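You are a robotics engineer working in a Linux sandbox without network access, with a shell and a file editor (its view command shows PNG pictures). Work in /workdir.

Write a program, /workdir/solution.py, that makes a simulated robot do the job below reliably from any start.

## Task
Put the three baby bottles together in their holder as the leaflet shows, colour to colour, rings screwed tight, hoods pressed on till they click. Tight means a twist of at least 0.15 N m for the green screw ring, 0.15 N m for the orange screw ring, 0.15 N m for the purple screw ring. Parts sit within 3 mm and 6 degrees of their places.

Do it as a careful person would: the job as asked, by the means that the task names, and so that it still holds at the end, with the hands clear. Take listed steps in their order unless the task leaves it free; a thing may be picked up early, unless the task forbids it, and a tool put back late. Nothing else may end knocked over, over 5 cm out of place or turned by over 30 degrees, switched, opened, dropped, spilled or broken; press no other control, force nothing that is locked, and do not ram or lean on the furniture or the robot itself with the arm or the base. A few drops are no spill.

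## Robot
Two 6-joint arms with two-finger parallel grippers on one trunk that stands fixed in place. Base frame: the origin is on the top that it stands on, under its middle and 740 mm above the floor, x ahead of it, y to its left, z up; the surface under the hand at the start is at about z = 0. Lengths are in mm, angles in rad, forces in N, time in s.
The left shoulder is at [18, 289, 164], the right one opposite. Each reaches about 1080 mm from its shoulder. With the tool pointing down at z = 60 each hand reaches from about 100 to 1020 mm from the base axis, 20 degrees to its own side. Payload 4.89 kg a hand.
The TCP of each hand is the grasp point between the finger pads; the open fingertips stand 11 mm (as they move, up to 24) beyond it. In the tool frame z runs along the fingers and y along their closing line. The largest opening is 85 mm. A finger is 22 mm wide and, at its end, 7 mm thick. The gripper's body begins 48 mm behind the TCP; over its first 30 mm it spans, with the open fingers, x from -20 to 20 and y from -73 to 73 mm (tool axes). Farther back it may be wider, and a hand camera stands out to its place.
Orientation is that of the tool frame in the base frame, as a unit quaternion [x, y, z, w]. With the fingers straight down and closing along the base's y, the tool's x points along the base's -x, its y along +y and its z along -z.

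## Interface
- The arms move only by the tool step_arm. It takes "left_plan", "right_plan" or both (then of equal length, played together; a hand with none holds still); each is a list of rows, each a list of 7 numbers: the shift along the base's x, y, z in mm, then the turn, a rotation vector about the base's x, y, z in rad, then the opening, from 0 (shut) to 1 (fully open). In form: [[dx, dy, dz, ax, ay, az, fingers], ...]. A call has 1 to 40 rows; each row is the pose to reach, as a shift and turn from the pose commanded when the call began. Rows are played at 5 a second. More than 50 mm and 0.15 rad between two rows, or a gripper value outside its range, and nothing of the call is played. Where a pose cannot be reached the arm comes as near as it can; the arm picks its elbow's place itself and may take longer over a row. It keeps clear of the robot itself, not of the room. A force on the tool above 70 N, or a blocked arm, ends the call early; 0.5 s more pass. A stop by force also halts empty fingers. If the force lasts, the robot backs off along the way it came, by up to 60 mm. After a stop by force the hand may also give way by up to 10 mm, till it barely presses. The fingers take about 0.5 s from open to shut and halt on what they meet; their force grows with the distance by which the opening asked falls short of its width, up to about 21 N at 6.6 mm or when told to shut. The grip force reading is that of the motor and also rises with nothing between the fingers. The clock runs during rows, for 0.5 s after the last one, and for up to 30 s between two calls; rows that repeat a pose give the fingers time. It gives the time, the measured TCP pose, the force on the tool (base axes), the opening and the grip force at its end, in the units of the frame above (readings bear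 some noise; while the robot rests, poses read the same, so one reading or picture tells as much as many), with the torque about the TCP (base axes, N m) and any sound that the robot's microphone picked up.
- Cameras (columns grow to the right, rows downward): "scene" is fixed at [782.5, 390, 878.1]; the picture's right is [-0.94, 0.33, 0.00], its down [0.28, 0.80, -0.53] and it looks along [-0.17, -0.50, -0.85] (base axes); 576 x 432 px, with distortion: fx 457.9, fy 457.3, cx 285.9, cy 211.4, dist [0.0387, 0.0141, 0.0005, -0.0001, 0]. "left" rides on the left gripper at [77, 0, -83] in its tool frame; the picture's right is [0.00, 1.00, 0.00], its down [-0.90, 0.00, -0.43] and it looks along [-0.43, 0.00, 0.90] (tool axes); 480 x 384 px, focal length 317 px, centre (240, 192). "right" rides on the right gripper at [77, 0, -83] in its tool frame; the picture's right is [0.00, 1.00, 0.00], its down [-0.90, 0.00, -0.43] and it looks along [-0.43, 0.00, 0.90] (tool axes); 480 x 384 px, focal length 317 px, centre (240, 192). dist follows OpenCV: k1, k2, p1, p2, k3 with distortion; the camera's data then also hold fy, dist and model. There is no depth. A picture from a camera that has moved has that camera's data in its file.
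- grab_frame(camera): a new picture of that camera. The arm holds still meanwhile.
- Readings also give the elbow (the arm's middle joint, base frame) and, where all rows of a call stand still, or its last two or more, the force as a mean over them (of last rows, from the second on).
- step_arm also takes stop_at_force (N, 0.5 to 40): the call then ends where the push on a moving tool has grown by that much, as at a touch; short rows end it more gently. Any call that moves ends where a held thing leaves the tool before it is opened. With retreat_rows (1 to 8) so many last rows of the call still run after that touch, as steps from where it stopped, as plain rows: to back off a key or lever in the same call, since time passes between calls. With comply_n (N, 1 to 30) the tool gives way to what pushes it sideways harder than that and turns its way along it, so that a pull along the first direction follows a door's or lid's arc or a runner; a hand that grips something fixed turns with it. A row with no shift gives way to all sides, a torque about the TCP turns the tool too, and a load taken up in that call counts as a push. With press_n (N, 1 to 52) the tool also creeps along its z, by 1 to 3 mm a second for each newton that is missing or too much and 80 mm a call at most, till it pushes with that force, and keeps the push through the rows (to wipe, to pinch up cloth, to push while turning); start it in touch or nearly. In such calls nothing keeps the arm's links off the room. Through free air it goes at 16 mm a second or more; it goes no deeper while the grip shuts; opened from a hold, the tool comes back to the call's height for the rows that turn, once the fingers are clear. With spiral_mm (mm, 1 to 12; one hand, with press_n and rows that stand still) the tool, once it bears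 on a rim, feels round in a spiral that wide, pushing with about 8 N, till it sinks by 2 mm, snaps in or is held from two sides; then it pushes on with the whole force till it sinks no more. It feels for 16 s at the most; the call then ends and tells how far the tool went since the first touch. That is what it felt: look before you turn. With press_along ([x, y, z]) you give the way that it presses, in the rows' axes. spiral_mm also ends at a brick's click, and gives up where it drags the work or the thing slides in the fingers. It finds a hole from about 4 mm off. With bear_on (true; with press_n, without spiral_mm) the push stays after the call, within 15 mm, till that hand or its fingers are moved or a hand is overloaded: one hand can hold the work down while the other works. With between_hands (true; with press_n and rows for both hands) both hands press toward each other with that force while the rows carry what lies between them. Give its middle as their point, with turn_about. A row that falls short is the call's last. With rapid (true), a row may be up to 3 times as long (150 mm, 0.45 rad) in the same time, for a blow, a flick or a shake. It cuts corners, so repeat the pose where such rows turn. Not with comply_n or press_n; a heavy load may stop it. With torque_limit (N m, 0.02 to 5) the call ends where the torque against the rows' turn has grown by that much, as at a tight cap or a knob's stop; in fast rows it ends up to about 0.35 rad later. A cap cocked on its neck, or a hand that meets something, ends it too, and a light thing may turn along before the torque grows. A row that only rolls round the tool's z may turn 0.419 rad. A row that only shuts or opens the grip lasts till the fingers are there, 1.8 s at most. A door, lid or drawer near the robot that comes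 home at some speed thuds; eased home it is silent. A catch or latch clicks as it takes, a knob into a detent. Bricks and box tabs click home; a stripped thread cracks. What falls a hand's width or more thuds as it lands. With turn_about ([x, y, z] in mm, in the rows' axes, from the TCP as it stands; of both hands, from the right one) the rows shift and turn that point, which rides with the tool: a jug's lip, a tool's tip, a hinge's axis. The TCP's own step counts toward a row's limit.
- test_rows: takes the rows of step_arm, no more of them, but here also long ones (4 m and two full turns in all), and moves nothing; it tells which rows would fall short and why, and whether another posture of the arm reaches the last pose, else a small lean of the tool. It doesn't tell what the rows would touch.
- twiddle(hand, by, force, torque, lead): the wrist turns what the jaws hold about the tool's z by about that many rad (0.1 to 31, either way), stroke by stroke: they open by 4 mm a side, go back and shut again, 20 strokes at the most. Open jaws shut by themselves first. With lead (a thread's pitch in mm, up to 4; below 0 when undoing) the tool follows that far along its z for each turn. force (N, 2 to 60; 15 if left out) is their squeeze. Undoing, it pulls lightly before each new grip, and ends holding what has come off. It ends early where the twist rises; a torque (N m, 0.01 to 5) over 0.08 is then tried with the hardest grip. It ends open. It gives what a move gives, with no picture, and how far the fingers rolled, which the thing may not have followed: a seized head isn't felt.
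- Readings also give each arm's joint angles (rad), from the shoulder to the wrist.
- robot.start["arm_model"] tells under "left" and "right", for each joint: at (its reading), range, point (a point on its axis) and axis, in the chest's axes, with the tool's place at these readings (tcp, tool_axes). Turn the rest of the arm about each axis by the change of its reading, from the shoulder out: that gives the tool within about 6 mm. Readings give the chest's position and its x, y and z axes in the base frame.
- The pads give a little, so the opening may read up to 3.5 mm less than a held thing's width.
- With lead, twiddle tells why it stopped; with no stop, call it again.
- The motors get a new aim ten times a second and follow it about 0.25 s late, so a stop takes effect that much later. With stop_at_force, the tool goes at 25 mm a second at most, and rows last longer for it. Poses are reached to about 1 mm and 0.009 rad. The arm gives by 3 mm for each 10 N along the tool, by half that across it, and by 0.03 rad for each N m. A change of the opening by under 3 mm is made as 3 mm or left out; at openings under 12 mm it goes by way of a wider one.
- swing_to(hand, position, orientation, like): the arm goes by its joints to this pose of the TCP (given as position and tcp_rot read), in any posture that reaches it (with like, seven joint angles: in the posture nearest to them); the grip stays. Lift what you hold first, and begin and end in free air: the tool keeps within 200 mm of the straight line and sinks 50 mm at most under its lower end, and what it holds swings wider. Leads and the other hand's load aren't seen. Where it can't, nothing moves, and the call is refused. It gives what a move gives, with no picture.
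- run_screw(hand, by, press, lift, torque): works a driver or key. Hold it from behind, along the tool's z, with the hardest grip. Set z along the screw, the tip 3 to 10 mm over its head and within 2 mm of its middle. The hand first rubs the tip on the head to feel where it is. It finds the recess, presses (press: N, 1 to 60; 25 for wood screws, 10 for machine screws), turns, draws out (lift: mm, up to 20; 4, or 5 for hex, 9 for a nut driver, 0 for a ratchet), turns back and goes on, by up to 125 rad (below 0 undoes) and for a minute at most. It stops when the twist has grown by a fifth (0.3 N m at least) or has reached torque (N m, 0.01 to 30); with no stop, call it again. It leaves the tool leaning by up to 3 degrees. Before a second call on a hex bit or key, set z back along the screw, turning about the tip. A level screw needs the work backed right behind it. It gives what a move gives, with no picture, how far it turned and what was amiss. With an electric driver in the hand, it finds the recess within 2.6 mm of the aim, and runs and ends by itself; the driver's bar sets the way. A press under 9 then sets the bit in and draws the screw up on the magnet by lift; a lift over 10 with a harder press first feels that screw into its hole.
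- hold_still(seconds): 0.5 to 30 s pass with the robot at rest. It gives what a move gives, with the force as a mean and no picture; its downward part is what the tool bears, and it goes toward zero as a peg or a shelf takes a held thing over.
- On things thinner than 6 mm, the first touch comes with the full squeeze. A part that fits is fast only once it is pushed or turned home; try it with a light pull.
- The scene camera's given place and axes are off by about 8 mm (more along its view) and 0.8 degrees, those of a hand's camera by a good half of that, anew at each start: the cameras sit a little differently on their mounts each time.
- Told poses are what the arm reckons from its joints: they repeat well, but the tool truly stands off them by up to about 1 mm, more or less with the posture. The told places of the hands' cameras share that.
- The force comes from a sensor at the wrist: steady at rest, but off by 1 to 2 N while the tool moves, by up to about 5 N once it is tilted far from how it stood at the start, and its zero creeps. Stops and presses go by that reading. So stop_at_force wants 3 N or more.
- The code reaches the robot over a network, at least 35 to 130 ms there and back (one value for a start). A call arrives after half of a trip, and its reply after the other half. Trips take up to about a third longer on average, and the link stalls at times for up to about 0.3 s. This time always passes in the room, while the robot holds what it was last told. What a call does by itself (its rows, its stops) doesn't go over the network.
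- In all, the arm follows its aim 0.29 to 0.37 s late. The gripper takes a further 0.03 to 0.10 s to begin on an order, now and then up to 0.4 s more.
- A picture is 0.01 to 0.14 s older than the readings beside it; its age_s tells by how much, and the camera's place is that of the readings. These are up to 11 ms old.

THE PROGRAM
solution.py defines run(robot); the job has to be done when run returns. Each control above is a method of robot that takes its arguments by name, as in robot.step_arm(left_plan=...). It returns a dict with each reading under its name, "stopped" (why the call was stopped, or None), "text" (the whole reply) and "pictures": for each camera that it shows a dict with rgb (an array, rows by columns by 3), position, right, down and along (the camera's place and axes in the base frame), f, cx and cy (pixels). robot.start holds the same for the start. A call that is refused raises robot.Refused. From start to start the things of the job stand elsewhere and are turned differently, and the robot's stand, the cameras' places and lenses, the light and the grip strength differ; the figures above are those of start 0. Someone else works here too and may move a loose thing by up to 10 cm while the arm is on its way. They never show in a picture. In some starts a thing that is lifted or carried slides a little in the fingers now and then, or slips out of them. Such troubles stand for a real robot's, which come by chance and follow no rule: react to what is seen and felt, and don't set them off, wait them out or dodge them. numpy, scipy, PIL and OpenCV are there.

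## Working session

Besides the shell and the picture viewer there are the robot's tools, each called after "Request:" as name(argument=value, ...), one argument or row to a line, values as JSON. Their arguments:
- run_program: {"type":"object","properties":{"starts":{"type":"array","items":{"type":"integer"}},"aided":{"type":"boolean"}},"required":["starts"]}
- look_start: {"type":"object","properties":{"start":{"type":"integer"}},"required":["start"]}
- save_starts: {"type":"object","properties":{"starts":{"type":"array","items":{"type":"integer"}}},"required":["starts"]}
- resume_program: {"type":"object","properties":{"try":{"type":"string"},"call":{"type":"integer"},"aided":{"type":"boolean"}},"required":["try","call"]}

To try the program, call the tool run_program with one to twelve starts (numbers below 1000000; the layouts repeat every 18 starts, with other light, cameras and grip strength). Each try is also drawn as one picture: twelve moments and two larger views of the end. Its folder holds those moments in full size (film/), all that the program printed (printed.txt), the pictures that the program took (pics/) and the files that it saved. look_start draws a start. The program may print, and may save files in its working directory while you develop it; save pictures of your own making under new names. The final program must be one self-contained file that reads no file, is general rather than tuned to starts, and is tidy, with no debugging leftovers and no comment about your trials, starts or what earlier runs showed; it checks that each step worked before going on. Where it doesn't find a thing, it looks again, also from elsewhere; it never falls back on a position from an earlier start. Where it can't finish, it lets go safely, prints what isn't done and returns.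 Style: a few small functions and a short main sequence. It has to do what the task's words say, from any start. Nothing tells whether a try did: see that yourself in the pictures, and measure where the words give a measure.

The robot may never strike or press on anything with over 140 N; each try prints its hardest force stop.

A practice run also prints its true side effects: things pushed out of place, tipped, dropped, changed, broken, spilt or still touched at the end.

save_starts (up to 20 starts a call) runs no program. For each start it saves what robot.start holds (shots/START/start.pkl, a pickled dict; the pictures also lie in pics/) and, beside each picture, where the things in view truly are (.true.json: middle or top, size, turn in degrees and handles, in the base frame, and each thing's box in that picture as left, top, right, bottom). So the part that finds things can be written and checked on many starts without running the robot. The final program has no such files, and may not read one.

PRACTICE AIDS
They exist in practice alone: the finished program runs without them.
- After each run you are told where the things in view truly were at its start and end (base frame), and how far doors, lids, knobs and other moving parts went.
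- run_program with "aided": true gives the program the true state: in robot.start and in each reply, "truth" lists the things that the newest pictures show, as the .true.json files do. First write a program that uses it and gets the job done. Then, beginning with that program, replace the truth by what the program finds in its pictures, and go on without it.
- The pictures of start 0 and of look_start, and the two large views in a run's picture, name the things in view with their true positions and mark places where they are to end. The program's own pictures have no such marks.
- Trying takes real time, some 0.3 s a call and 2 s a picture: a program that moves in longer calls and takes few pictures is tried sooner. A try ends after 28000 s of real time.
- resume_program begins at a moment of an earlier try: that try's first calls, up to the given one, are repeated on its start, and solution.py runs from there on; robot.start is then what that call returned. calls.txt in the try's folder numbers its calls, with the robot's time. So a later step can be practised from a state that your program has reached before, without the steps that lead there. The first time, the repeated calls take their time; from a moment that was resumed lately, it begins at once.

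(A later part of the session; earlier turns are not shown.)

```bash
cd /workdir; cat dev/src/a_geometry.py dev/src/b_arm.py dev/src/c_vision.py
```

```text
"""Puts three baby bottles together in their holder.

Every part is a solid of revolution. Its outline serves both to find it in the
pictures of the hand cameras and to plan moves that keep clear of it.
Lengths are in mm, angles in rad, forces in N, twists in N m.
"""
import collections
import contextlib
import functools
import itertools

import cv2
import numpy as np
from scipy.spatial.transform import Rotation

X, Y, Z = np.eye(3)
COLOURS = ("green", "orange", "purple")


class Trouble(Exception):
    """A step did not go as planned."""


# ---------------------------------------------------------------- geometry

def unit(v):
    return v / np.linalg.norm(v, axis=-1, keepdims=True)


def turn(rotation_vector):
    return Rotation.from_rotvec(rotation_vector).as_matrix()


def turn_between(start, end):
    return Rotation.from_matrix(end @ np.swapaxes(start, -1, -2)).as_rotvec()


def tool_axes(yaw, lean=0.0):
    """Fingers down and tipped by `lean` toward `yaw`, the way that the camera looks."""
    return turn(np.multiply.outer(yaw, Z)) @ turn(-lean * Y) @ np.diag([-1.0, 1.0, -1.0])


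def axes_along(axis):
    """A frame with z along `axis` and y level."""
    return turn(np.arctan2(axis[1], axis[0]) * Z) @ turn(np.arccos(np.clip(axis[2], -1, 1)) * Y)


def level_grid(reach, step):
    line = np.arange(-reach, reach + step / 2, step)
    return np.array([(x, y, 0.0) for x in line for y in line])


def circle(radius, step):
    return np.linspace(0, 2 * np.pi, int(2 * np.pi * radius / step) + 1, endpoint=False)


class Shape:
    """An outline in the x-z plane, swept round z or, with half_width, along y."""
    CELL, BORDER = 0.5, 100.0

    def __init__(self, outline, creases=(), half_width=None):
        self.outline, self.creases, self.half_width = np.array(outline, float), creases, half_width
        self.radius, self.height = np.abs(self.outline).max(0)
        self.size = np.linalg.norm([self.radius, half_width or 0, self.height / 2])
        sections = [self.outline] if half_width else [self.outline, self.outline * [-1, 1]]
        self.corner = self.outline.min(0) - self.BORDER
        cells = ((self.outline.max(0) + self.BORDER - self.corner) / self.CELL).astype(int)
        solid = np.zeros(cells[::-1], np.uint8)
        for section in sections:
            cv2.fillPoly(solid, [np.int32((section - self.corner) / self.CELL * 8)], 1, shift=3)
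        outside, inside = (cv2.distanceTransform(m, cv2.DIST_L2, 0) for m in (1 - solid, solid))
        self.field = (outside - np.maximum(inside - 1, 0)) * self.CELL
        self.skin = self.surface(9.0)

    def distance(self, points):
        x, y, z = np.moveaxis(points, -1, 0)
        across = x if self.half_width else np.hypot(x, y)
        row, column = (np.clip((value - low) / self.CELL + 0.5, 0, n - 1).astype(int) for value, low, n
                       in zip((z, across), self.corner[::-1], self.field.shape))
        flat = self.field[row, column]
        if not self.half_width:
            return flat
        beyond = np.abs(y) - self.half_width
        return np.where(beyond > 0, np.hypot(beyond, np.maximum(flat, 0)), flat)

    def surface(self, step):
        """Points on the swept outline."""
        points = []
        for a, b in zip(self.outline, self.outline[1:]):
            for r, z in np.linspace(a, b, int(np.linalg.norm(b - a) / step) + 1, endpoint=False):
                if self.half_width:
                    points += [(r, y, z) for y in np.arange(-self.half_width, self.half_width, step)]
                else:
                    points += [(r * np.cos(angle), r * np.sin(angle), z) for angle in circle(r, step)]
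        return np.array(points)

    def contour(self, eye, step):
        """Points of the rims and creases that face `eye`, and the ways that lead off the solid."""
        run = np.diff(self.outline, axis=0)
        normal = unit(run[:, ::-1] * [1, -1])
        far, bearing = np.hypot(*eye[:2]), np.arctan2(eye[1], eye[0])
        rows = []
        for i, (r, z) in enumerate(self.outline[:-1]):
            angle = circle(r, step)
            if i:
                before, after = (n[0] * (far * np.cos(angle - bearing) - r) + n[1] * (eye[2] - z) > 0
                                 for n in normal[i - 1:i + 1])
                shown = before | after if i in self.creases else before != after
                rows += [(a, r, z, *(normal[i - 1] + normal[i]), 0, 1, 0) for a in angle[shown]]
            touch = r * normal[i, 0] - normal[i, 1] * (eye[2] - z)
            if abs(touch) < abs(normal[i, 0]) * far:
                count = int(np.linalg.norm(run[i]) / step) + 1
                aside = np.arccos(touch / normal[i, 0] / far)
                rows += [(bearing + side * aside, *(self.outline[i] + run[i] * (k + 0.5) / count),
                          *normal[i], run[i, 0], 0, run[i, 1]) for k in range(count) for side in (1, -1)]
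        angle, r, z, out_r, out_z, *tangent = np.array(rows).T
        spin = Rotation.from_rotvec(np.outer(angle, Z))
        points = spin.apply(np.column_stack([r, 0 * r, z]))
        outward = spin.apply(np.column_stack([out_r, 0 * r, out_z]))
        return points, off_edge(points, spin.apply(np.column_stack(tangent)), outward, eye)


class Board(Shape):
    """A leaning sheet on a stand; the first side of its outline is the sheet."""

    def contour(self, eye, step):
        foot, top = (np.array([x, 0, z]) for x, z in self.outline[:2])
        half = self.half_width * Y
        corners = np.array([foot - half, foot + half, top + half, top - half])
        sides = np.roll(corners, -1, 0) - corners
        along = np.arange(0.05, 0.96, step / 100)[:, None, None]
        points = (corners + along * sides).reshape(-1, 3)
        return points, off_edge(points, np.tile(sides, (len(along), 1)), points - corners.mean(0), eye)


def off_edge(points, tangents, outward, eye):
    """Directions across an edge and across the line of sight, on the side of `outward`."""
    across = unit(np.cross(tangents, eye - points))
    return across * np.where((across * outward).sum(1, keepdims=True) < 0, -1, 1)


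SHAPES = {
    "bottle": Shape([(0, 0), (24.9, 0), (27, 3), (27, 70), (27, 81), (27, 82.5), (18.9, 95), (18.75, 110),
                     (15.75, 110), (15.75, 94), (0, 94)], creases=(3, 7, 8)),
    "band": Shape([(27, 70), (27.1, 70), (27.1, 81), (27, 81), (27, 70)]),
    "vent": Shape([(0, 0), (3.4, 0), (4.6, 2), (5, 47), (15.2, 62), (15.2, 69.5), (18.4, 69.7), (18.4, 74),
                   (15, 74), (14, 71.5), (0, 71.5)], creases=(7,)),
    "teat": Shape([(0, 0), (13, 0), (13.4, 2.2), (18.4, 2.3), (18.4, 5), (13.9, 5), (14, 15.6), (11.4, 23),
                   (5.4, 29), (5, 41), (4, 43.7), (0, 44)], creases=(4,)),
    "ring": Shape([(20.3, 18.6), (20.3, 0), (24.5, 0), (24.5, 16), (21.2, 16), (21.2, 22), (14.2, 22),
                   (14.2, 18.6), (20.3, 18.6)], creases=(3, 5, 6)),
    "hood": Shape([(0, 44), (14, 44), (20, 35), (21.5, 0), (24.6, 0), (24.7, 16), (23.6, 26), (22.1, 35.3),
                   (19.8, 41.3), (15.1, 46), (0, 46)], creases=(9,)),
    "socket": Shape([(27.55, 0), (31.9, 0), (31.9, 26), (27.55, 26), (27.55, 0)], creases=(1, 2, 3)),
    "plate": Shape([(-125, 0), (125, 0), (125, 12), (-125, 12)], half_width=56),
    "leaflet": Board([(75, 0), (-75, 259), (-78, 257), (68, 3), (-113, 3), (-113, 0)], half_width=211),
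    "ribs": Shape([(72, 0), (-42, 197), (-112, 0)], half_width=128),
}


class Thing:
    """A shape at a place: `origin` is the middle of its foot and the columns of `axes` are its x, y, z."""

    def __init__(self, kind, colour, origin=0 * Z, axes=np.eye(3)):
        self.kind, self.colour, self.shape = kind, colour, SHAPES[kind]
        self.origin, self.axes = np.array(origin, float), axes

    def at(self, origin, axes=None):
        return Thing(self.kind, self.colour, origin, self.axes if axes is None else axes)

    @property
    def middle(self):
        return self.world(self.shape.height / 2 * Z)

    @property
    def paint(self):
        return {"bottle": "white", "leaflet": "white", "vent": "blue", "teat": "amber"}.get(self.kind, self.colour)

    @property
    def tilt(self):
        return np.arccos(np.clip(unit(self.axes[:, 2])[2], -1, 1))

    @property
    def top(self):
        return self.world(self.shape.height * Z)

    @property
    def pieces(self):
        """The thing, paint by paint."""
        return [self, Thing("band", self.colour, self.origin, self.axes)] if self.kind == "bottle" else [self]

    def world(self, points):
        return points @ self.axes.T + self.origin

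    def local(self, points):
        return (points - self.origin) @ np.linalg.inv(self.axes).T

    def distance(self, points):
        return self.shape.distance(self.local(points))


def displaced(things, pivot, shift, warp=np.eye(3)):
    """The things turned as one body about `pivot`, then shifted."""
    return [t.at(pivot + shift + warp @ (t.origin - pivot), warp @ t.axes) for t in things]


def clearance(points, things, limit=90.0):
    """Each point's distance from the nearest of the things, up to `limit`."""
    nearest = np.full(points.shape[:-1], limit)
    for thing in things:
        near = ((points - thing.middle) ** 2).sum(-1) < (thing.shape.size + limit) ** 2
        nearest[near] = np.minimum(nearest[near], thing.distance(points[near]))
    return nearest


# ---------------------------------------------------------------- arm and gripper

SIDE = {"left": 1, "right": -1}
JOINT_LOW = np.array([-2.9, -1.5, 0.25, -1.1, 0.35, -3.0])
JOINT_HIGH = np.array([2.9, 1.9, 2.82, 4.7, 2.8, 3.0])
CAMERA = np.array([77.0, 0.0, -83.0])
UPPER_ARM, FOREARM, WRIST_OFFSET, WRIST, TOOL = 425.0, 392.0, 134.0, 100.0, 242.0


def base_of(hand):
    return np.array([60.0, 420.0 * SIDE[hand], 164.0])


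def heading(angle):
    return np.stack([np.cos(angle), np.sin(angle), 0 * angle], -1)


def forward(hand, joints):
    """TCP, tool axes and links (start, end, radius) for joint angles, also for many at once."""
    side = SIDE[hand]
    q = np.moveaxis(joints, -1, 0)[..., None]
    ahead = heading(-side * q[0, ..., 0])
    inward = -side * np.cross(Z, ahead)
    shoulder = base_of(hand) + 0 * ahead
    elbow = shoulder + UPPER_ARM * (np.sin(q[1]) * ahead + np.cos(q[1]) * Z)
    wrist = elbow + FOREARM * (np.sin(q[1] + q[2]) * ahead + np.cos(q[1] + q[2]) * Z)
    pitch = q[1] + q[2] - q[3]
    link = np.cos(pitch) * ahead - np.sin(pitch) * Z
    knuckle = wrist + WRIST_OFFSET * inward
    flange = knuckle + WRIST * link
    z = np.cos(q[4]) * inward - side * np.sin(q[4]) * np.cross(inward, link)
    x = -np.cos(q[5]) * link + side * np.sin(q[5]) * np.cross(z, link)
    links = [(shoulder, shoulder + 158 * inward, 60), (shoulder + 138 * inward, elbow + 138 * inward, 52),
             (elbow + 150 * inward, elbow, 60), (elbow, wrist, 44), (wrist - 20 * inward, knuckle, 44),
             (knuckle - 30 * link, flange, 44), (flange - 30 * z, flange + 125 * z, 42)]
    return flange + TOOL * z, np.stack([x, np.cross(z, x), z], -1), links


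def inverse(hand, tcp, axes):
    """Joint angles for tool poses, with the elbow up; nan where a pose is out of reach."""
    side, x, z = SIDE[hand], axes[..., 0], axes[..., 2]
    flange = tcp - TOOL * z - base_of(hand)
    with np.errstate(invalid="ignore"):
        swing = np.arctan2(flange[..., 1], flange[..., 0]) + side * np.arcsin(
            WRIST_OFFSET / np.hypot(flange[..., 0], flange[..., 1]))
        ahead = heading(swing)
        left = np.cross(Z, ahead)
        link = unit(np.cross(z, left))
        wrist = flange - WRIST * link
        out, up = (wrist * ahead).sum(-1), wrist[..., 2]
        elbow = np.arccos((out ** 2 + up ** 2 - UPPER_ARM ** 2 - FOREARM ** 2) / (2 * UPPER_ARM * FOREARM))
        lift = np.arctan2(out, up) - np.arctan2(FOREARM * np.sin(elbow), UPPER_ARM + FOREARM * np.cos(elbow))
        pitch = (lift + elbow + np.arctan2(link[..., 2], (link * ahead).sum(-1)) + 1.3) % (2 * np.pi) - 1.3
        roll = side * np.arctan2((x * np.cross(z, link)).sum(-1), -(x * link).sum(-1))
        return np.stack([-side * swing, lift, elbow, pitch, np.arccos(-side * (z * left).sum(-1)), roll], -1)


def within_limits(joints):
    return np.all((joints > JOINT_LOW) & (joints < JOINT_HIGH), -1)


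def fingertip(gap):
    """How far the fingertips stand beyond the TCP."""
    return np.sqrt(57.15 ** 2 - (gap / 2 - 5.7) ** 2) - 32.95


def gripper_boxes(gap):
    """The gripper and its camera as boxes (low corner, high corner) in the tool frame."""
    tip, half = fingertip(gap), gap / 2
    finger = np.array([[(-11, half, tip - 6), (11, half + 7.5, tip)],
                       [(-11, half, tip - 38), (11, half + 13, tip - 6)],
                       [(-15, half, tip - 58), (15, half + 33, tip - 36)],
                       [(-19, 0, -110), (19, 73, -47)]])
    body = [[(-56, -30, -130), (38, 30, -76)], [(38, -25, -120), (102, 25, -72)]]
    return np.concatenate([finger, np.sort(finger * [1, -1, 1], axis=1), body])


def box_points(low, high):
    """Points on the faces of a box, the denser the smaller it is."""
    step = 6 + np.median(high - low) / 6
    grid = np.array(list(itertools.product(*(np.linspace(a, b, int((b - a) / step) + 2) for a, b in zip(low, high)))))
    return grid[((grid == low) | (grid == high)).any(1)]


# ---------------------------------------------------------------- pictures

# Each paint is a stretch in log(red / green), log(blue / green), taken from the table's colour, and a width.
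PAINTS = {"green": ((-0.42, -0.08), (-0.8, -0.45), 0.09), "orange": ((0.22, -0.25), (0.5, -0.7), 0.07),
          "purple": ((0.05, 0.6), (0.3, 1.0), 0.1), "blue": ((-0.36, 0.44), (-0.55, 0.58), 0.06),
          "white": ((-0.12, 0.2), (-0.2, 0.32), 0.05), "amber": ((0.0, -0.1), (0.06, -0.22), 0.03),
          "wood": ((-0.02, 0.04), (0.04, -0.02), 0.03)}


def sample(image, pixels):
    flat = pixels.reshape(-1, 2).astype(np.float32)
    rows = np.pad(flat, ((0, -len(flat) % 512 + 512), (0, 0))).reshape(-1, 512, 2)
    values = cv2.remap(image, rows, None, cv2.INTER_LINEAR).reshape(-1, *image.shape[2:])
    return values[:len(flat)].reshape(pixels.shape[:-1] + image.shape[2:])


def blur(image, sigma):
    return cv2.GaussianBlur(image, (0, 0), sigma)


def chroma(rgb):
    logs = np.log(blur(rgb.astype(np.float32), 0.7) + 8)
    return logs[..., ::2] - logs[..., 1:2]


def table_chroma(pictures):
    """The commonest wood-like colour on the top just ahead of the robot."""
    points, values = level_grid(200, 5) + 280 * X, []
    for picture in pictures:
        seen = (points - picture["position"]) @ np.column_stack([picture[k] for k in ("right", "down", "along")])
        pixels = picture["f"] * seen[:, :2] / np.maximum(seen[:, 2:], 1) + [picture["cx"], picture["cy"]]
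        values.append(sample(chroma(picture["rgb"]), pixels))
    values, wood = np.concatenate(values), np.array([0.21, -0.34])
    for width in (0.15, 0.1, 0.07, 0.05, 0.04):
        wood = np.median(values[np.linalg.norm(values - wood, axis=1) < width], 0)
    return wood


def paint_maps(rgb, wood):
    """For each paint, how likely each pixel is to show it."""
    values, odds = chroma(rgb) - wood, {}
    for name, (start, end, width) in PAINTS.items():
        run, offset = np.subtract(end, start), values - start
        offset -= np.clip(offset @ run / (run @ run), 0, 1)[..., None] * run
        odds[name] = (1 + (offset ** 2).sum(-1) / width ** 2) ** -3
    total = sum(odds.values())
    return {name: (value / total).astype(np.float32) for name, value in odds.items()}


def grain_map(lab):
    """The direction of the edge at each pixel as a doubled angle, weighted by its strength."""
    dx, dy = (cv2.Sobel(lab, cv2.CV_32F, *order, scale=1 / 8) for order in ((1, 0), (0, 1)))
    xx, xy, yy = (blur((a * b).sum(-1), 0.8) for a, b in ((dx, dx), (dx, dy), (dy, dy)))
    return np.dstack([xx - yy, 2 * xy]) / (xx + yy + 2.0)[..., None]


class View:
    """A picture of a hand's camera, less the robot. `mount` corrects the told place and is shared by the camera's views."""

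    def __init__(self, picture, tcp, axes, gap, links, mount, wood):
        self.mount, self.focal = mount, picture["f"]
        self.centre = np.array([picture["cx"], picture["cy"]]) - 0.5
        self.told_eye = np.array(picture["position"])
        self.told_axes = np.column_stack([picture[k] for k in ("right", "down", "along")])
        self.lab = blur(cv2.cvtColor(picture["rgb"].astype(np.float32) / 255, cv2.COLOR_RGB2Lab), 0.7)
        self.paint, self.grain = paint_maps(picture["rgb"], wood), grain_map(self.lab)
        self.free = self.beside_fingers(tcp, axes, gap)
        for start, end, radius in links:
            points = np.linspace(start, end, 40)
            for depth, pixel in zip((points - self.eye) @ self.told_axes[:, 2], self.project(points)):
                if depth > 150:
                    cv2.circle(self.free, np.int32(pixel), int(self.focal * radius / depth), 0, -1)

    @property
    def eye(self):
        return self.told_eye + self.told_axes @ self.mount[:3]

    def project(self, points):
        seen = (points - self.eye) @ (self.told_axes @ turn(self.mount[3:] / 200))
        return self.centre + self.focal * seen[..., :2] / np.maximum(seen[..., 2:], 1.0)

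    def beside_fingers(self, tcp, axes, gap):
        """1 where neither a finger nor the picture's edge is near."""
        fingers = np.zeros(self.lab.shape[:2], np.uint8)
        for low, high in gripper_boxes(gap)[:8]:
            corners = np.array(list(itertools.product(*zip(low, high)))) @ axes.T + tcp
            cv2.fillConvexPoly(fingers, cv2.convexHull(np.int32(self.project(corners))), 1)
        dark = (self.lab[..., 0] < 50) & (np.hypot(self.lab[..., 1], self.lab[..., 2]) < 12)
        fingers |= cv2.dilate(fingers, np.ones((41, 41))) & cv2.morphologyEx(
            np.uint8(dark), cv2.MORPH_OPEN, np.ones((5, 5)))
        return np.pad(1 - cv2.dilate(fingers, np.ones((7, 7)))[3:-3, 3:-3], 3).astype(np.float32)

    def contour(self, thing, others=()):
        """The thing's unhidden contour: points in its frame, ways off it, and which lie on its silhouette."""
        step = max(np.linalg.norm(self.eye - thing.middle) / self.focal * 2.5, 1.5)
        points, across = thing.shape.contour(thing.local(self.eye), step)
        sight = unit(thing.local(self.eye) - points)[:, None] * np.arange(1, 2 * thing.shape.size, 1.5)[:, None]
        shown = thing.shape.distance(points[:, None] + sight).min(1) > -0.4
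        beside = (points + 1.5 * across)[:, None]
        outer = thing.shape.distance(np.concatenate([beside + sight, beside - sight], 1)).min(1) > 0
        shown &= self.reaches(thing.world(points), others)
        return points[shown], across[shown], outer[shown]

    def reaches(self, points, things):
        """Whether the lines of sight to the points miss all the things."""
        sight, free = unit(self.eye - points), np.ones(len(points), bool)
        for thing in things:
            along = ((thing.middle - points) * sight).sum(1, keepdims=True)
            near = np.linalg.norm(points + along * sight - thing.middle, axis=1) < thing.shape.size
            steps = np.maximum(along[near] + np.linspace(-1, 1, 60) * thing.shape.size, 2.0)
            nearest = thing.distance(points[near, None] + steps[..., None] * sight[near, None]).min(1)
            free[near] &= nearest > max(thing.shape.size / 60 - 1.5, 0)
        return free

    def shows(self, thing, others):
        """Whether most of the thing is in plain sight."""
        points = thing.world(thing.shape.skin[::3])
        in_picture = sample(self.free, self.project(points))
        return (sample(self.free, self.project(thing.middle)) > 0 and in_picture.mean() > 0.75
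                and (in_picture * self.reaches(points, others)).mean() > 0.75)

    def pixels(self, thing, points, across):
        """Contour points in the picture, with their outward normals there."""
        pixels = self.project(thing.world(points))
        along = unit(np.cross(across, points - thing.local(self.eye)))
        normals = unit(self.project(thing.world(points + 0.1 * along)) - pixels)[:, ::-1] * [1, -1]
        outward = self.project(thing.world(points + 0.1 * across)) - pixels
        return pixels, normals * np.sign((normals * outward).sum(1, keepdims=True))

    def unexplained(self, things):
        """1 where the picture shows neither fingers nor any of the things."""
        free = self.free.copy()
        for thing in things:
            cv2.fillConvexPoly(free, cv2.convexHull(np.int32(self.project(thing.world(thing.shape.skin)))), 0)
        return free
```

```bash
cd /workdir; cat dev/src/d_find.py dev/src/e_plan.py dev/src/f_hand.py
```

```text
# ---------------------------------------------------------------- finding things

REST_TILTS = {"bottle": (0, 90), "vent": (79, 180), "teat": (0, 110), "ring": (0, 90, 180), "hood": (0, 90, 180)}
BAND_HUES = {"green": 2.8, "orange": 0.8, "purple": -0.9}
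ON_TABLE = (20, 20, 0.01, 0.01, 0.01, 20)


def support(views, body, others, shifts=np.zeros((1, 3)), margin=2.0):
    """How well edges and colours bear out the body's things at each shift: 0 not at all, 1 wholly."""
    total, count = np.zeros(len(shifts)), np.full(len(shifts), 15.0)
    for view, thing in itertools.product(views, body):
        if not sample(view.free, view.project(thing.world(thing.shape.skin))).any():
            continue
        points, across, outer = view.contour(thing, [t for t in (*others, *body) if t is not thing])
        normals = view.pixels(thing, points, across)[1]
        pixels = view.project(thing.world(points) + shifts[:, None])
        doubled = np.column_stack([normals[:, 0] ** 2 - normals[:, 1] ** 2, 2 * normals.prod(1)])
        edge = (sample(view.grain, pixels) * doubled).sum(-1)
        inside, outside = (sample(view.paint[thing.paint], pixels + way * margin * normals) for way in (-1, 1))
        seen = sample(view.free, pixels)
        total += (seen * (edge + inside - outer * outside)).sum(1) / 2
        count += seen.sum(1)
    return total / count


def edge_matches(view, thing, others, reach):
    """For each contour point, the picture's edge within `reach` pixels: (points, pixels, normals, weights)."""
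    points, across, outer = view.contour(thing, others)
    pixels, normals = view.pixels(thing, points, across)
    offsets = np.arange(-reach - 1, reach + 1.01, 0.5)
    line, normal = pixels[:, None] + normals[:, None] * offsets[:, None], normals[:, None]
    lab = sum(sample(view.lab, line + k * normal[..., ::-1] * [1, -1]) for k in (-1, 0, 1)) / 3
    slope = np.linalg.norm(lab[:, 2:] - lab[:, :-2], axis=-1)
    before, here, after = slope[:, :-2], slope[:, 1:-1], slope[:, 2:]
    inside, outside = (sample(view.paint[thing.paint], line[:, 2:-2] + way * 1.5 * normal) for way in (-1, 1))
    peak = (here > before) & (here >= after) & (here > 1.2)
    peak &= (outer[:, None] & (inside > outside + 0.25)) | ((reach < 2.5) & (inside > 0.25))
    best = np.arange(len(points)), np.argmax(peak * np.sqrt(here) * np.exp(-(offsets[2:-2] / reach) ** 2), 1)
    offset = offsets[2:-2][best[1]] + ((after - before) / np.maximum(2 * here - before - after, 1e-6))[best] / 4
    weights = peak[best] * np.minimum(here[best] / 4, 1) * (sample(view.free, line).min(1) > 0.5)
    return points, pixels + normals * offset[:, None], normals, weights


def robust_step(residuals, x, scale):
    """One Gauss-Newton step with Cauchy weights; the unknowns are in units of their prior spread."""
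    r = residuals(x)
    slopes = np.column_stack([(residuals(x + 0.001 * e) - r) / 0.001 for e in np.eye(len(x))])
    step = 0 * x
    for _ in range(12):
        weighted = slopes.T / (1 + ((r + slopes @ step) / scale) ** 2)
        step = -np.linalg.solve(weighted @ slopes + np.eye(len(x)), weighted @ r + x)
    return x + step


def refine(views, things, others, spread, frame=np.eye(3), reaches=(5, 3, 2, 1.5, 1.5), mount_spread=0.0):
    """Moves the things as one body till their contours lie on the edges in the views.

    `spread` is how far they may be off: shifts along and turns about the axes of `frame` (mm, degrees), and
    perhaps a squeeze along its y (per cent). With `mount_spread` the views' camera is corrected as well.
    """
    spread = np.pad(spread, (0, 7 - len(spread)))
    pivot, mount = np.mean([t.middle for t in things], 0), views[0].mount
    first_mount = mount.copy()

    def moved(x):
        change = x[:7] * spread
        mount[:] = first_mount + mount_spread * x[7:]
        warp = frame @ turn(np.radians(change[3:6])) @ np.diag([1, 1 + change[6] / 100, 1]) @ frame.T
        return displaced(things, pivot, frame @ change[:3], warp)

    def residuals(x):
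        now = moved(x)
        return np.concatenate([weights * ((view.project(now[i].world(points)) - pixels) * normals).sum(1)
                               for view, i, (points, pixels, normals, weights) in matches])

    x = np.zeros(13)
    for reach in reaches:
        body = moved(x)
        matches = [(view, i, edge_matches(view, t, [*others, *body[:i], *body[i + 1:]], reach))
                   for view in views for i, t in enumerate(body)]
        x = robust_step(residuals, x, reach / 4)
    return moved(x)


def footprint(thing, cell):
    """A filter that answers to the thing as seen from above, against a bare rim round it."""
    side = 2 * int(thing.shape.size / cell) + 9
    plan = (thing.world(thing.shape.skin) - thing.middle)[:, :2] / cell + side / 2
    hits = np.uint8(np.histogram2d(*plan.T, bins=side, range=[(0, side)] * 2)[0] > 0)
    inside = cv2.morphologyEx(hits, cv2.MORPH_CLOSE, np.ones((3, 3)))
    rim = cv2.dilate(inside, np.ones((7, 7))) - cv2.dilate(inside, np.ones((3, 3)))
    return inside / inside.sum() - rim / rim.sum()


def likely_spots(views, things, known, count):
    """Places where the views agree that something like one of the things shows and is not yet accounted for."""
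    points = level_grid(600, 5) + [400, 0, things[0].middle[2]]
    total, seen = 0.0, 1.0
    for view in views:
        free, pixels = view.unexplained(known), view.project(points)
        total, seen = total + sample(view.paint[things[0].paint] * free, pixels), seen + sample(free, pixels)
    share = (total / seen).reshape(241, 241)
    heat = np.max([cv2.filter2D(share, -1, footprint(t, 5)) for t in things], 0).ravel() * on_table(points)
    spots = []
    while len(spots) < count and heat.max() > 0.06:
        spots.append(points[heat.argmax()])
        heat[np.linalg.norm(points - spots[-1], axis=1) < things[0].shape.size] = 0
    return spots


def on_table(points):
    return (points[..., 0] > 0) & (points[..., 0] < 760) & (np.abs(points[..., 1]) < 540)


def turnings(body, step):
    """The body turned about its first thing's upright, in steps of so many degrees."""
    return [displaced(body, body[0].middle, 0, turn(np.radians(yaw) * Z)) for yaw in range(0, 360, step)]


def laid(part, tilt):
    """The part on the table, tilted by so many degrees."""
    axes, (r, z) = turn(np.radians(tilt) * Y), part.shape.outline.T
    return part.at(-(z * axes[2, 2] - r * abs(axes[2, 0])).min() * Z, axes)


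def restings(part):
    """The part on the table in each way that it can rest there, as bodies."""
    return [body for tilt in REST_TILTS[part.kind] for body in turnings([laid(part, tilt)], 15 if tilt % 180 else 360)]


def search(views, bodies, known, spot, reach=20, step=4):
    """Of the bodies, shifted to within `reach` of the spot, the one that the views bear out best, and how well."""
    near = sorted((v for v in views if sample(v.free, v.project(spot))), key=lambda v: np.linalg.norm(v.eye - spot))
    shifts, tries, best = level_grid(reach, step), [], (0.0, None)
    for body in bodies if near else []:
        body = displaced(body, spot, (spot - body[0].middle) * [1, 1, 0])
        scores = support(near[:3], body, known, shifts, step / 2)
        tries.append((scores.max(), displaced(body, spot, shifts[scores.argmax()])))
    for _, body in sorted(tries, key=lambda t: -t[0])[:3]:
        body = refine(near[:6], body, known, ON_TABLE, reaches=(step * 1.5, 3, 2))
        if on_table(body[0].middle) and clearance(body[0].world(body[0].shape.skin), known).min() > -8:
            best = max(best, (support(near[:6], body, known)[0], body), key=lambda t: t[0])
    return best


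def search_all(views, bodies, known, count, **grid):
    """Searches the likeliest spots; gives (support, body), the best first."""
    spots = likely_spots(views, [body[0] for body in bodies], known, count)
    found = [search(views, bodies, known, spot, **grid) for spot in spots]
    return sorted((f for f in found if f[1]), key=lambda f: -f[0])


def band_colour(views, bottle, others):
    """The colour toward which the band differs from the wall under it; a known one stays unless the views gainsay it."""
    band, wall = (bottle.world(27.2 * heading(circle(27, 3)) + height * Z) for height in (75.5, 50))
    tint = np.zeros(3)
    for view in views:
        pixels = view.project(np.array([band, wall]))
        shown = view.reaches(band, [*others, bottle]) * view.reaches(wall, others) * sample(view.free, pixels).min(0)
        tint += shown @ np.subtract(*sample(view.lab, pixels))
    return max(COLOURS, key=lambda c: tint[1:] @ heading(np.array(BAND_HUES[c]))[:2] + 100 * (c == bottle.colour))


def coverage(views, thing, stack, others):
    """Where the thing should hide other paints of the stack, the share that shows its own; amber can pass for wood."""
    points = np.vstack([t.world(t.shape.surface(4)) for t in stack if t.paint != thing.paint])
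    total, count = 0.0, 1.0
    for view in views:
        pixels = view.project(points[view.reaches(points, others) & ~view.reaches(points, [thing])])
        paint = view.paint[thing.paint] + (thing.paint == "amber") * view.paint["wood"]
        total, count = total + sample(paint * view.free, pixels).sum(), count + sample(view.free, pixels).sum()
    return total / count


# ---------------------------------------------------------------- planning

Grip = collections.namedtuple("Grip", "lowest overlap opened closed width")
# lowest: height of the pads' lowest corner on the part; overlap: how far the tips reach past its axis.
GRIPS = {"bottle": Grip(58, 13, 66, 0, 53), "vent": Grip(60.5, 7, 47, 0, 36), "teat": Grip(6.5, 5, 42, 22, 23),
         "ring": Grip(2.5, 7, 58, 0, 48), "hood": Grip(6, 7, 58, 43, 46)}
PINCH_HEIGHTS = {"bottle": (45, 25, 65), "vent": (64, 37), "teat": (14, 22), "ring": (10,), "hood": (21,)}
LEANS = np.radians([0, 15, -15, 30, -30, 45, -45, 60, -60, 75, -75])
SPINS = np.radians(np.arange(0, 360, 7.5))
ARM_MARGIN, ROOMY, TIGHTEST, LIFT = 6.0, 7.0, -6.0, 65.0
FOLDED = np.array([0.0, -0.6, 1.5, 0.9, np.pi / 2, 0.0])
STANDS = [(np.array([60.0, 420.0 * side, 0.0]), np.array([60.0, 420.0 * side, 164.0]), 75) for side in (1, -1)]
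MAST = (np.array([-20.0, 0.0, 0.0]), np.array([-20.0, 0.0, 900.0]), 65)


def grip_poses(part, lean):
    """TCPs and tool axes that hold the part at this lean from its axis, for each spin round it."""
    grip = GRIPS[part.kind]
    axes = part.axes @ tool_axes(SPINS, lean)
    contact = part.world((grip.lowest + 11 * abs(np.sin(lean)) + grip.overlap * np.cos(lean)) * Z)
    return contact - (fingertip(grip.width) - grip.overlap) * axes[..., 2], axes


def pinch_poses(part, height, lean):
    """TCPs and tool axes, all round the upright, whose fingers close level on a point of the part's axis."""
    axes, contact = tool_axes(SPINS, lean), part.world(height * Z)
    overlap = min(11.0, (contact[2] - 1 - 11 * abs(np.sin(lean))) / np.cos(lean))
    return contact - (fingertip(20) - overlap) * axes[..., 2], axes


def capsule_distance(points, start, end, radius):
    offset, run = points - start[..., None, :], (end - start)[..., None, :]
    along = np.clip((offset * run).sum(-1) / (run * run).sum(-1), 0, 1)
    return np.linalg.norm(offset - along[..., None] * run, axis=-1) - radius


class Space:
    """What one arm must keep clear of, with its fingers `gap` apart and perhaps a load in the tool frame."""

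    def __init__(self, hand, things, other_arm, gap, load=None):
        self.hand, self.things, self.capsules = hand, things, [*other_arm, MAST]
        self.tool = np.vstack([box_points(*box) for box in gripper_boxes(gap)]
                              + ([load.world(load.shape.skin)] if load else []))

    def tool_room(self, tcp, axes):
        """The least clearance of the gripper alone in each pose."""
        return clearance(tcp[:, None] + self.tool @ axes.transpose(0, 2, 1), self.things).min(1)

    def room(self, joints):
        """The least clearance in each posture; -inf outside the joints' limits."""
        room, legal = np.full(len(joints), -np.inf), within_limits(joints)
        if not legal.any():
            return room
        tcp, axes, links = forward(self.hand, joints[legal])
        points, radii = [tcp[:, None] + self.tool @ axes.transpose(0, 2, 1)], [np.zeros(len(self.tool))]
        for start, end, radius in links[::-1]:
            count = int(np.linalg.norm(end[0] - start[0]) / 25) + 2
            points.append(np.linspace(start, end, count, axis=1))
            radii.append(np.full(count, radius + ARM_MARGIN))
        hand_end = sum(len(r) for r in radii[:3])
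        points, radii = np.concatenate(points, 1), np.concatenate(radii)
        free = np.minimum(clearance(points, self.things), points[..., 2] + 4)
        within_table = np.minimum(620 - np.abs(points[..., 1]), points[..., 0] + 250)
        free = np.minimum(free, np.maximum(points[..., 2] - 320, within_table))
        for capsule in self.capsules:
            free = np.minimum(free, capsule_distance(points, *capsule) - 20)
        for capsule in [*STANDS, *links[:2]]:
            free[:, :hand_end] = np.minimum(free[:, :hand_end], capsule_distance(points[:, :hand_end], *capsule) - 10)
        room[legal] = (free - radii).min(1)
        return room

    def room_at(self, tcp, axes, offsets=(0,)):
        """The least clearance of each tool pose when it is shifted by the offsets."""
        room = np.full(len(axes), np.inf)
        for offset in offsets:
            open_yet = room > 2 * TIGHTEST
            room[open_yet] = np.minimum(room[open_yet], self.room(inverse(self.hand, tcp + offset, axes)[open_yet]))
        return room

    def ease(self, tcp, axes, offsets, least=0.0):
        """Rates tool poses: roomy, upright, closing level and near the arm is best; -inf with less room than `least`."""
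        room, joints = self.room_at(tcp, axes, offsets), inverse(self.hand, tcp, axes)
        strain = (2 * np.arccos(np.clip(-axes[:, 2, 2], -1, 1)) ** 2 + 8 * np.abs(axes[:, 2, 1])
                  + 0.1 * np.abs(joints[:, 5]) + np.linalg.norm(tcp - base_of(self.hand), axis=1) / 400)
        return np.where(room > least, np.minimum(room, ROOMY) - strain, -np.inf)

    def route(self, start, goal):
        """Postures from start to goal: low and straight if that is free, else lifted, swung or folded."""
        def lifted(joints, height):
            tcp, axes, _ = forward(self.hand, joints)
            return list(inverse(self.hand, np.linspace(tcp, tcp + max(height - tcp[2], 0) * Z, 6), axes))

        def folded(joints):
            return np.array([joints[0], *FOLDED[1:5], joints[5]])

        wanted = min(15.0, self.room(np.array([start, goal])).min() - 1)
        best = min(-3.0, wanted - 2), None
        for way, height in itertools.product(("straight", "swung", "folded"), (0, 150, 200, 240, 280, 330, 390, 450)):
            up, down = lifted(start, height), lifted(goal, height)[::-1]
            corners = np.array(up + [folded(up[-1]), folded(down[0])] * (way == "folded") + down)
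            if within_limits(corners[1:]).all():
                path = joint_steps(self.hand, corners, way == "straight")
                best = max(best, (self.room(path).min(), path), key=lambda option: option[0])
            if best[0] >= wanted:
                break
        if best[1] is None:
            raise Trouble(f"no free way for the {self.hand} arm")
        return best[1]


def joint_steps(hand, corners, straight=False):
    """Postures along the corners, so close together that each is one row of a move."""
    counts = (np.abs(np.diff(corners, axis=0)).max(1) / 0.005).astype(int) + 2
    tcp, axes, _ = forward(hand, np.vstack(list(map(np.linspace, corners, corners[1:], counts))))
    if straight:
        ends = forward(hand, np.array(corners))[0]
        tcp = np.vstack(list(map(np.linspace, ends, ends[1:], counts)))
    fine = inverse(hand, tcp, axes)
    strides = [np.linalg.norm(np.diff(tcp, axis=0), axis=1) / 38, np.abs(np.diff(fine, axis=0)).max(1) / 0.14,
               np.linalg.norm(turn_between(axes[:-1], axes[1:]), axis=1) / 0.12]
    rows = np.cumsum(np.minimum(np.nanmax(strides, 0), 1))
    return fine[1:][np.searchsorted(rows, np.linspace(0, rows[-1], int(rows[-1]) + 2)[1:])]


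# ---------------------------------------------------------------- one arm

class Hand:
    """One arm with its gripper and camera. Moves start from the measured pose, so errors do not add up."""

    def __init__(self, robot, name, readings):
        self.robot, self.name, self.readings = robot, name, readings
        self.opening, self.load, self.load_width, self.source = 85.0, None, None, None
        self.mount, self.wood = np.zeros(6), None
        self.parked = np.array([self.joints[0], *FOLDED[1:]])

    def read(self, quantity):
        return np.array(self.readings[f"{self.name}_{quantity}"], float)

    tcp = property(lambda self: self.read("position"))
    axes = property(lambda self: Rotation.from_quat(self.read("tcp_rot")).as_matrix())
    gap = property(lambda self: float(self.read("finger_gap")))
    joints = property(lambda self: inverse(self.name, self.tcp, self.axes))

    @property
    def squeezing(self):
        return self.gap > 5 and self.read("grasp_force") > 1.5

    @property
    def held(self):
        """The load, in the base frame."""
        return displaced([self.load], 0 * Z, self.tcp, self.axes)[0]

    def grips(self, width, play=4.5):
        return self.squeezing and abs(self.gap - width) < play

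    def step(self, shifts, turns, **options):
        """One call of step_arm; tells whether it ran to its end."""
        rows = [[*map(float, shift), *map(float, rotation), self.opening / 85] for shift, rotation in zip(shifts, turns)]
        try:
            self.readings.update(self.robot.step_arm(**{f"{self.name}_plan": rows}, **options))
        except self.robot.Refused as refusal:
            raise Trouble(refusal) from refusal
        return not self.readings["stopped"]

    def follow(self, path):
        """Goes through the postures of a planned route."""
        for part in np.array_split(path, len(path) // 20 + 1):
            tcp, axes, _ = forward(self.name, part)
            if not self.step(tcp - self.tcp, turn_between(self.axes, axes)):
                raise Trouble(self.readings["stopped"])
        if np.linalg.norm(self.tcp - tcp[-1]) > 40:
            raise Trouble(f"the {self.name} arm fell short")

    def slide(self, tcp, axes=None, stride=30.0, **options):
        """Goes in a straight line; tells whether it got there without a stop."""
        shift, rotation = tcp - self.tcp, turn_between(self.axes, self.axes if axes is None else axes)
        count = min(int(max(np.linalg.norm(shift) / stride, np.linalg.norm(rotation) / 0.12)) + 1, 40)
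        shares = np.arange(1, count + 1)[:, None] / count
        return self.step(shares * shift, shares * rotation, **options)

    def carry(self, part):
        """Takes note that the part, where it now is, rides with the tool."""
        self.load = part.at(self.axes.T @ (part.origin - self.tcp) * [1, 0, 1], self.axes.T @ part.axes)
        self.source, self.load_width = (part, self.axes), self.gap

    def check_load(self):
        print("  load", self.gap, self.read("grasp_force"))  # DEV
        if not self.grips(self.load_width):
            raise Trouble(f"the {self.load.kind} has slipped")

    def aim(self, goal, like):
        """The tool pose, turned like `like`, that brings the load to the goal."""
        axes = Rotation.align_vectors(goal.axes[:, 2], like @ self.load.axes[:, 2])[0].as_matrix() @ like
        return goal.origin - axes @ self.load.origin, axes

    def grip(self, opening):
        self.opening = min(opening, 85.0)
        self.step([0 * Z], [0 * Z])

    def roll(self, angle, stride, **options):
        """Turns about the upright where the hand stands."""
        count = int(abs(angle) / stride) + 1
        return self.step(np.zeros((count, 3)), np.outer(np.arange(1, count + 1) / count * angle, Z), **options)

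    def press(self, force):
        self.step(np.zeros((6, 3)), np.zeros((6, 3)), press_n=force, press_along=[0, 0, -1])

    def picture(self):
        links = [link for name in SIDE for link in forward(name, np.delete(self.readings[f"{name}_joint angles"], 2))[2][:4]]
        picture = self.robot.grab_frame(camera=self.name)["pictures"][self.name]
        return picture, self.tcp, self.axes, self.gap, [*links, *STANDS, MAST]

    def look(self):
        return View(*self.picture(), self.mount, self.wood)
```

```bash
cd /workdir; cat dev/src/g_table.py dev/src/h_cell.py
```

```text
# ---------------------------------------------------------------- the table as the robot knows it

STEPS = ("bottle", "vent", "teat", "ring", "hood")
SEAT = {"bottle": 12.0, "vent": 52.0, "teat": 124.0, "ring": 110.5, "hood": 127.0}
LET_GO = {"bottle": 12.0, "vent": 62.5, "teat": 124.0, "ring": 117.0, "hood": 127.5}
ENTRY = {"bottle": 36.0, "vent": 70.0, "teat": 14.0, "ring": 58.0, "hood": 50.0}
SLACK = {"bottle": 12.0, "vent": 6.0, "teat": 3.5, "ring": 3.0, "hood": 3.5}
SURE = {"bottle": 0.45, "vent": 0.45, "teat": 0.27, "ring": 0.5, "hood": 0.5}
SOCKET_PITCH = 84.0


def own_colour(kind, colour):
    """Vents and teats fit any bottle."""
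    return None if kind in ("vent", "teat") else colour


class Table:
    """The leaflet, the holder with what has been put into it, and the loose parts."""

    def __init__(self):
        self.fixed, self.loose, self.letdowns, self.fastened, self.trace = [], [], [], set(), 400 * X
        self.misses = collections.Counter()
        self.holder = [Thing("socket", colour, (SOCKET_PITCH * place, 0, 12))
                       for colour, place in (("orange", 0), ("green", -1), ("purple", 1))]

    def things(self, but=()):
        plate = Thing("plate", None, self.holder[0].origin * [1, 1, 0], self.holder[0].axes)
        return [t for t in (*self.fixed, plate, *self.holder, *self.loose) if t not in but]

    def stack(self, colour):
        return [t for t in self.holder if t.colour == colour]

    def open_colours(self, kind):
        return [c for c in COLOURS if kind not in [t.kind for t in self.stack(c)]]

    def places(self, kind):
        """A part of the kind as it is to be let go on each of the stacks that are ready for it."""
        return [Thing(kind, stack[0].colour, [*stack[0].origin[:2], LET_GO[kind]])
                for stack in map(self.stack, COLOURS) if len(stack) == STEPS.index(kind) + 1]

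    def in_line(self, part):
        """The things straight under the part, or in its place."""
        return [t for t in (*self.holder, *self.loose) if np.linalg.norm((t.middle - part.middle)[:2]) < 10]

    def unfastened(self):
        return [t for t in self.holder if t.kind in ("ring", "hood") and (t.kind, t.colour) not in self.fastened]

    def undone(self):
        return ([f"fasten the {t.colour} {t.kind}" for t in self.unfastened()]
                + [f"fit the {colour} {kind}" for kind in STEPS for colour in self.open_colours(kind)])

    def missing(self):
        """The parts that are neither in the holder nor known to be on the table."""
        lacking = collections.Counter((k, own_colour(k, colour)) for k in STEPS for colour in self.open_colours(k))
        lacking.subtract((t.kind, t.colour) for t in self.loose)
        return [Thing(kind, colour) for kind, colour in lacking.elements()]

    def lacks(self, part):
        return any((t.kind, t.colour) == (part.kind, own_colour(part.kind, part.colour)) for t in self.missing())

    def find_leaflet(self, views):
        found = search_all(views, turnings([Thing("leaflet", None)], 6), [], 2, reach=192, step=12)
        if not found or found[0][0] < 0.35:
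            raise Trouble("the leaflet's stand is not to be seen")
        board = found[0][1][0]
        self.fixed = [board, Thing("ribs", None, board.origin, board.axes)]

    def find_holder(self, views):
        found = search_all(views, turnings(self.holder, 6), self.fixed, 2, reach=16)
        if not found or found[0][0] < 0.35:
            raise Trouble("the holder is not to be seen")
        self.holder = found[0][1]

    def follow_holder(self, views):
        """Renews the holder's place; tells whether it is still about where it was."""
        others = [*self.fixed, *self.loose]
        holder = refine(views, self.holder, others, (4, 4, 0.01, 0.01, 0.01, 2), reaches=(8, 5, 3, 2, 1.5))
        score = support(views, holder, others)[0]
        print("  holder", holder[0].origin - self.holder[0].origin, round(score, 2))  # DEV
        if score > 0.3:
            self.holder = holder
        return score > 0.3

    def find_parts(self, views):
        """Adds those of the missing parts that the views show."""
        for paint in dict.fromkeys(t.paint for t in self.missing()):
            kinds = {t.kind: t for t in self.missing() if t.paint == paint}
            bodies = [body for part in kinds.values() for body in restings(part)]
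            for score, (part,) in search_all(views, bodies, self.things(), 5, reach=8 + bodies[0][0].shape.size // 3):
                if part.kind == "bottle":
                    part.colour = band_colour(views, Thing("bottle", None, part.origin, part.axes), self.things())
                doubt = sum(t.kind == part.kind and np.linalg.norm(part.middle - t.middle) < 20 for t in self.letdowns)
                apart = all(np.linalg.norm(part.middle - t.middle) > 15 for t in self.loose)
                apart &= clearance(part.world(part.shape.skin), self.loose).min() > -6
                if score > SURE[part.kind] + 0.1 * doubt and apart and self.lacks(part):
                    print("  found", part.kind, part.colour, part.middle, np.degrees(part.tilt).round(), round(score, 2))  # DEV
                    self.loose.append(part)

    def review(self, views):
        """Renews the places of the loose parts in sight, and forgets those that are no longer there."""
        for part in list(self.loose):
            others = self.things(but=[part])
            showing = [view for view in views if view.shows(part, others)]
            if not showing:
                continue
            score, found = search(showing, [[part]], others, part.middle, reach=8, step=2)
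            if score < 1.4 * SURE[part.kind]:
                rival = search(showing, restings(part), others, part.middle, reach=9, step=3)
                score, found = rival if rival[0] > score + 0.1 else (score, found)
            if score < 0.8 * SURE[part.kind]:
                print("  gone", part.kind, part.colour, part.middle, round(score, 2))  # DEV
                self.forget(part)
                continue
            part.origin, part.axes = found[0].origin, found[0].axes
            if part.kind == "bottle":
                part.colour = band_colour(showing, part, others)
        self.find_parts(views)

    def forget(self, part):
        """Strikes off a loose part that is not what it seemed; its like must show more plainly there from now on."""
        self.loose.remove(part)
        self.letdowns.append(part)
        self.trace = part.middle


# ---------------------------------------------------------------- moving and looking

class Cell:
    """Both arms and the table. One arm works at a time; the other waits folded."""

    def __init__(self, robot):
        readings = dict(robot.start)
        self.hands = [Hand(robot, name, readings) for name in SIDE]
        self.table, self.surveys, self.surveyed = Table(), itertools.cycle((0.0, 0.25, -0.2)), False

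    def other(self, hand):
        return self.hands[hand is self.hands[0]]

    def nearest(self, point):
        return self.hands[int(point[1] < -60)]

    def space(self, hand, gap=None, but=()):
        """What the hand must keep clear of while the other arm is parked."""
        other = self.other(hand)
        tcp, axes, links = forward(other.name, other.parked)
        arm = [*links, (tcp - 95 * axes[:, 2], tcp - 20 * axes[:, 2], 105)]
        return Space(hand.name, self.table.things(but), arm, hand.gap if gap is None else gap, hand.load)

    def park(self, hand):
        if np.abs(hand.joints - hand.parked).max() > 0.1:
            hand.follow(self.space(hand).route(hand.joints, hand.parked))

    def go(self, hand, tcp, axes):
        """Takes the tool to a pose by a free way, after the other arm has made room."""
        self.park(self.other(hand))
        hand.follow(self.space(hand).route(hand.joints, inverse(hand.name, tcp, axes)))

    def inspect(self, hand, point, like, distance):
        """A view of the point from a free place, with the tool as nearly as may be turned like `like`."""
        axes = np.concatenate([[like], *(tool_axes(SPINS[::3], lean) for lean in LEANS[[0, 3, 4]])])
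        costs = np.linalg.norm(turn_between(like, axes), axis=1)
        options = sorted(itertools.product(range(len(axes)), (0, 40, 90, 150, 220)), key=lambda o: costs[o[0]] + o[1] / 250)
        space = self.space(hand)
        for batch in np.array_split(options, 12):
            turned, depth = axes[batch[:, 0]], distance + batch[:, 1:]
            tcp = point - (52 - 0.3 * depth) * turned[..., 0] - depth * turned[..., 2]
            sight = np.linspace(point, tcp + turned @ CAMERA, 20, axis=1)[:, 5:]
            free = (space.room_at(tcp, turned) > 8) & (clearance(sight, self.table.fixed).min(1) > 15)
            if free.any():
                self.go(hand, tcp[free.argmax()], turned[free.argmax()])
                return hand.look()
        raise Trouble(f"the {hand.name} camera cannot get a view")

    def two_views(self, hand, point, distance, apart):
        """Views of the point with the fingers down, so many rad apart."""
        yaw = np.arctan2(-hand.axes[0, 1], hand.axes[1, 1])
        second = yaw - np.copysign(apart, hand.joints[5] * SIDE[hand.name])
        return [self.inspect(hand, point, tool_axes(angle), distance) for angle in (yaw, second)]

    def look_round(self, hand, ahead):
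        """Lifts the hand without swinging the arm and takes pictures all round the wrist."""
        high, pictures = np.array([hand.parked[0], ahead - 0.12, 1.42 - ahead, 1.3, np.pi / 2, 0.0]), []
        for roll in (-2.6, -1.3, 0.0, 1.3, 2.6):
            hand.follow(joint_steps(hand.name, [hand.joints, high + roll * np.eye(6)[5]]))
            pictures.append(hand.picture())
        hand.follow(joint_steps(hand.name, [hand.joints, hand.parked]))
        hand.wood = table_chroma([picture[0] for picture in pictures])
        return [View(*picture, hand.mount, hand.wood) for picture in pictures]

    def survey(self):
        """Looks round from high up, each time from elsewhere, corrects the cameras on the holder and finds the parts."""
        table, ahead = self.table, next(self.surveys)
        for hand in self.hands if table.fixed else ():
            self.park(hand)
        views = {hand: self.look_round(hand, ahead) for hand in self.hands}
        table.find_leaflet(sum(views.values(), []))
        table.find_holder(sum(views.values(), []))
        for hand in self.hands:
            views[hand] += [self.inspect(hand, table.holder[0].middle, tool_axes(yaw), distance)
                            for yaw, distance in ((2.7, 260), (1.5, 160), (0, 200), (-1.5, 200), (-2.6, 160))]
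            table.holder = refine(views[hand], table.holder, table.fixed, ON_TABLE,
                                  reaches=(14, 10, 6, 4, 3, 2, 1.5, 1.5), mount_spread=5.0)
            print("mount", hand.name, hand.mount, table.holder[0].origin)  # DEV
        table.find_leaflet(sum(views.values(), []))
        table.find_parts(sum(views.values(), []))
        self.surveyed = True

    def look_for_missing(self):
        """Looks in the open places, then all over the table outward from where a part was last known."""
        table, trace = self.table, self.table.trace * [1, 1, 0]
        for goal in [goal for kind in STEPS for goal in table.places(kind)]:
            if table.lacks(goal):
                with contextlib.suppress(Trouble):
                    self.verify(self.nearest(goal.origin), goal)
        spots = [np.array([x, y, 0.0]) for x in (150, 380, 610) for y in (-390, -130, 130, 390)]
        for spot in [trace, *sorted(spots, key=lambda s: np.linalg.norm(s - trace))]:
            if table.missing():
                print("look", spot, [(t.kind, t.colour) for t in table.missing()])  # DEV
                with contextlib.suppress(Trouble):
                    table.review(self.two_views(self.nearest(spot), spot, 230, 2.8))
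        for part in table.missing():
            raise Trouble(f"a {part.kind} is nowhere to be seen")

    def sight(self, hand, colour, like):
        """Measures the top of a stack with the hand that is to work there, for the arms reckon a little differently."""
        table = self.table
        views = [self.inspect(hand, table.stack(colour)[-1].middle, like, 100)]
        if not table.follow_holder(views):
            table.find_holder(self.two_views(hand, table.holder[0].origin, 300, 2.8))
            raise Trouble("the holder has been moved")
        body = [t for t in table.stack(colour)[-2:] if t.kind != "bottle"]
        return refine(views, body, table.things(but=body), (1, 1, 0.01, 0.01, 0.01, 0.01), reaches=(4, 2, 1.5))[-1].top

    def verify(self, hand, goal):
        """Checks from two sides that a part sits where it was let go, and adds it to its stack if it does."""
        table, kind = self.table, goal.kind
        part = goal.at([*goal.origin[:2], SEAT["vent"] if kind == "vent" else goal.origin[2]])
        table.holder.append(part)
        try:
            views = self.two_views(hand, part.top, 90, 1.5)
        finally:
            table.holder.remove(part)
        seen = refine(views, part.pieces, table.things(), (3, 3, 2, 4, 4, 0.01), reaches=(8, 5, 3, 2, 1.5))
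        score, off = support(views, seen, table.things())[0], np.linalg.norm(seen[0].middle - part.middle)
        there = score > SURE[kind] and coverage(views, seen[0], table.stack(goal.colour), table.things()) > 0.5
        print("  verify", kind, seen[0].middle - part.middle, np.degrees(seen[0].tilt).round(1), round(score, 2), round(coverage(views, seen[0], table.stack(goal.colour), table.things()), 2))  # DEV
        if there and off < 7 and seen[0].tilt < np.radians(12):
            return table.holder.append(part)
        if there:
            table.loose.append(Thing(kind, own_colour(kind, goal.colour), seen[0].origin, seen[0].axes))
        raise Trouble(f"the {kind} does not sit in its place")
```

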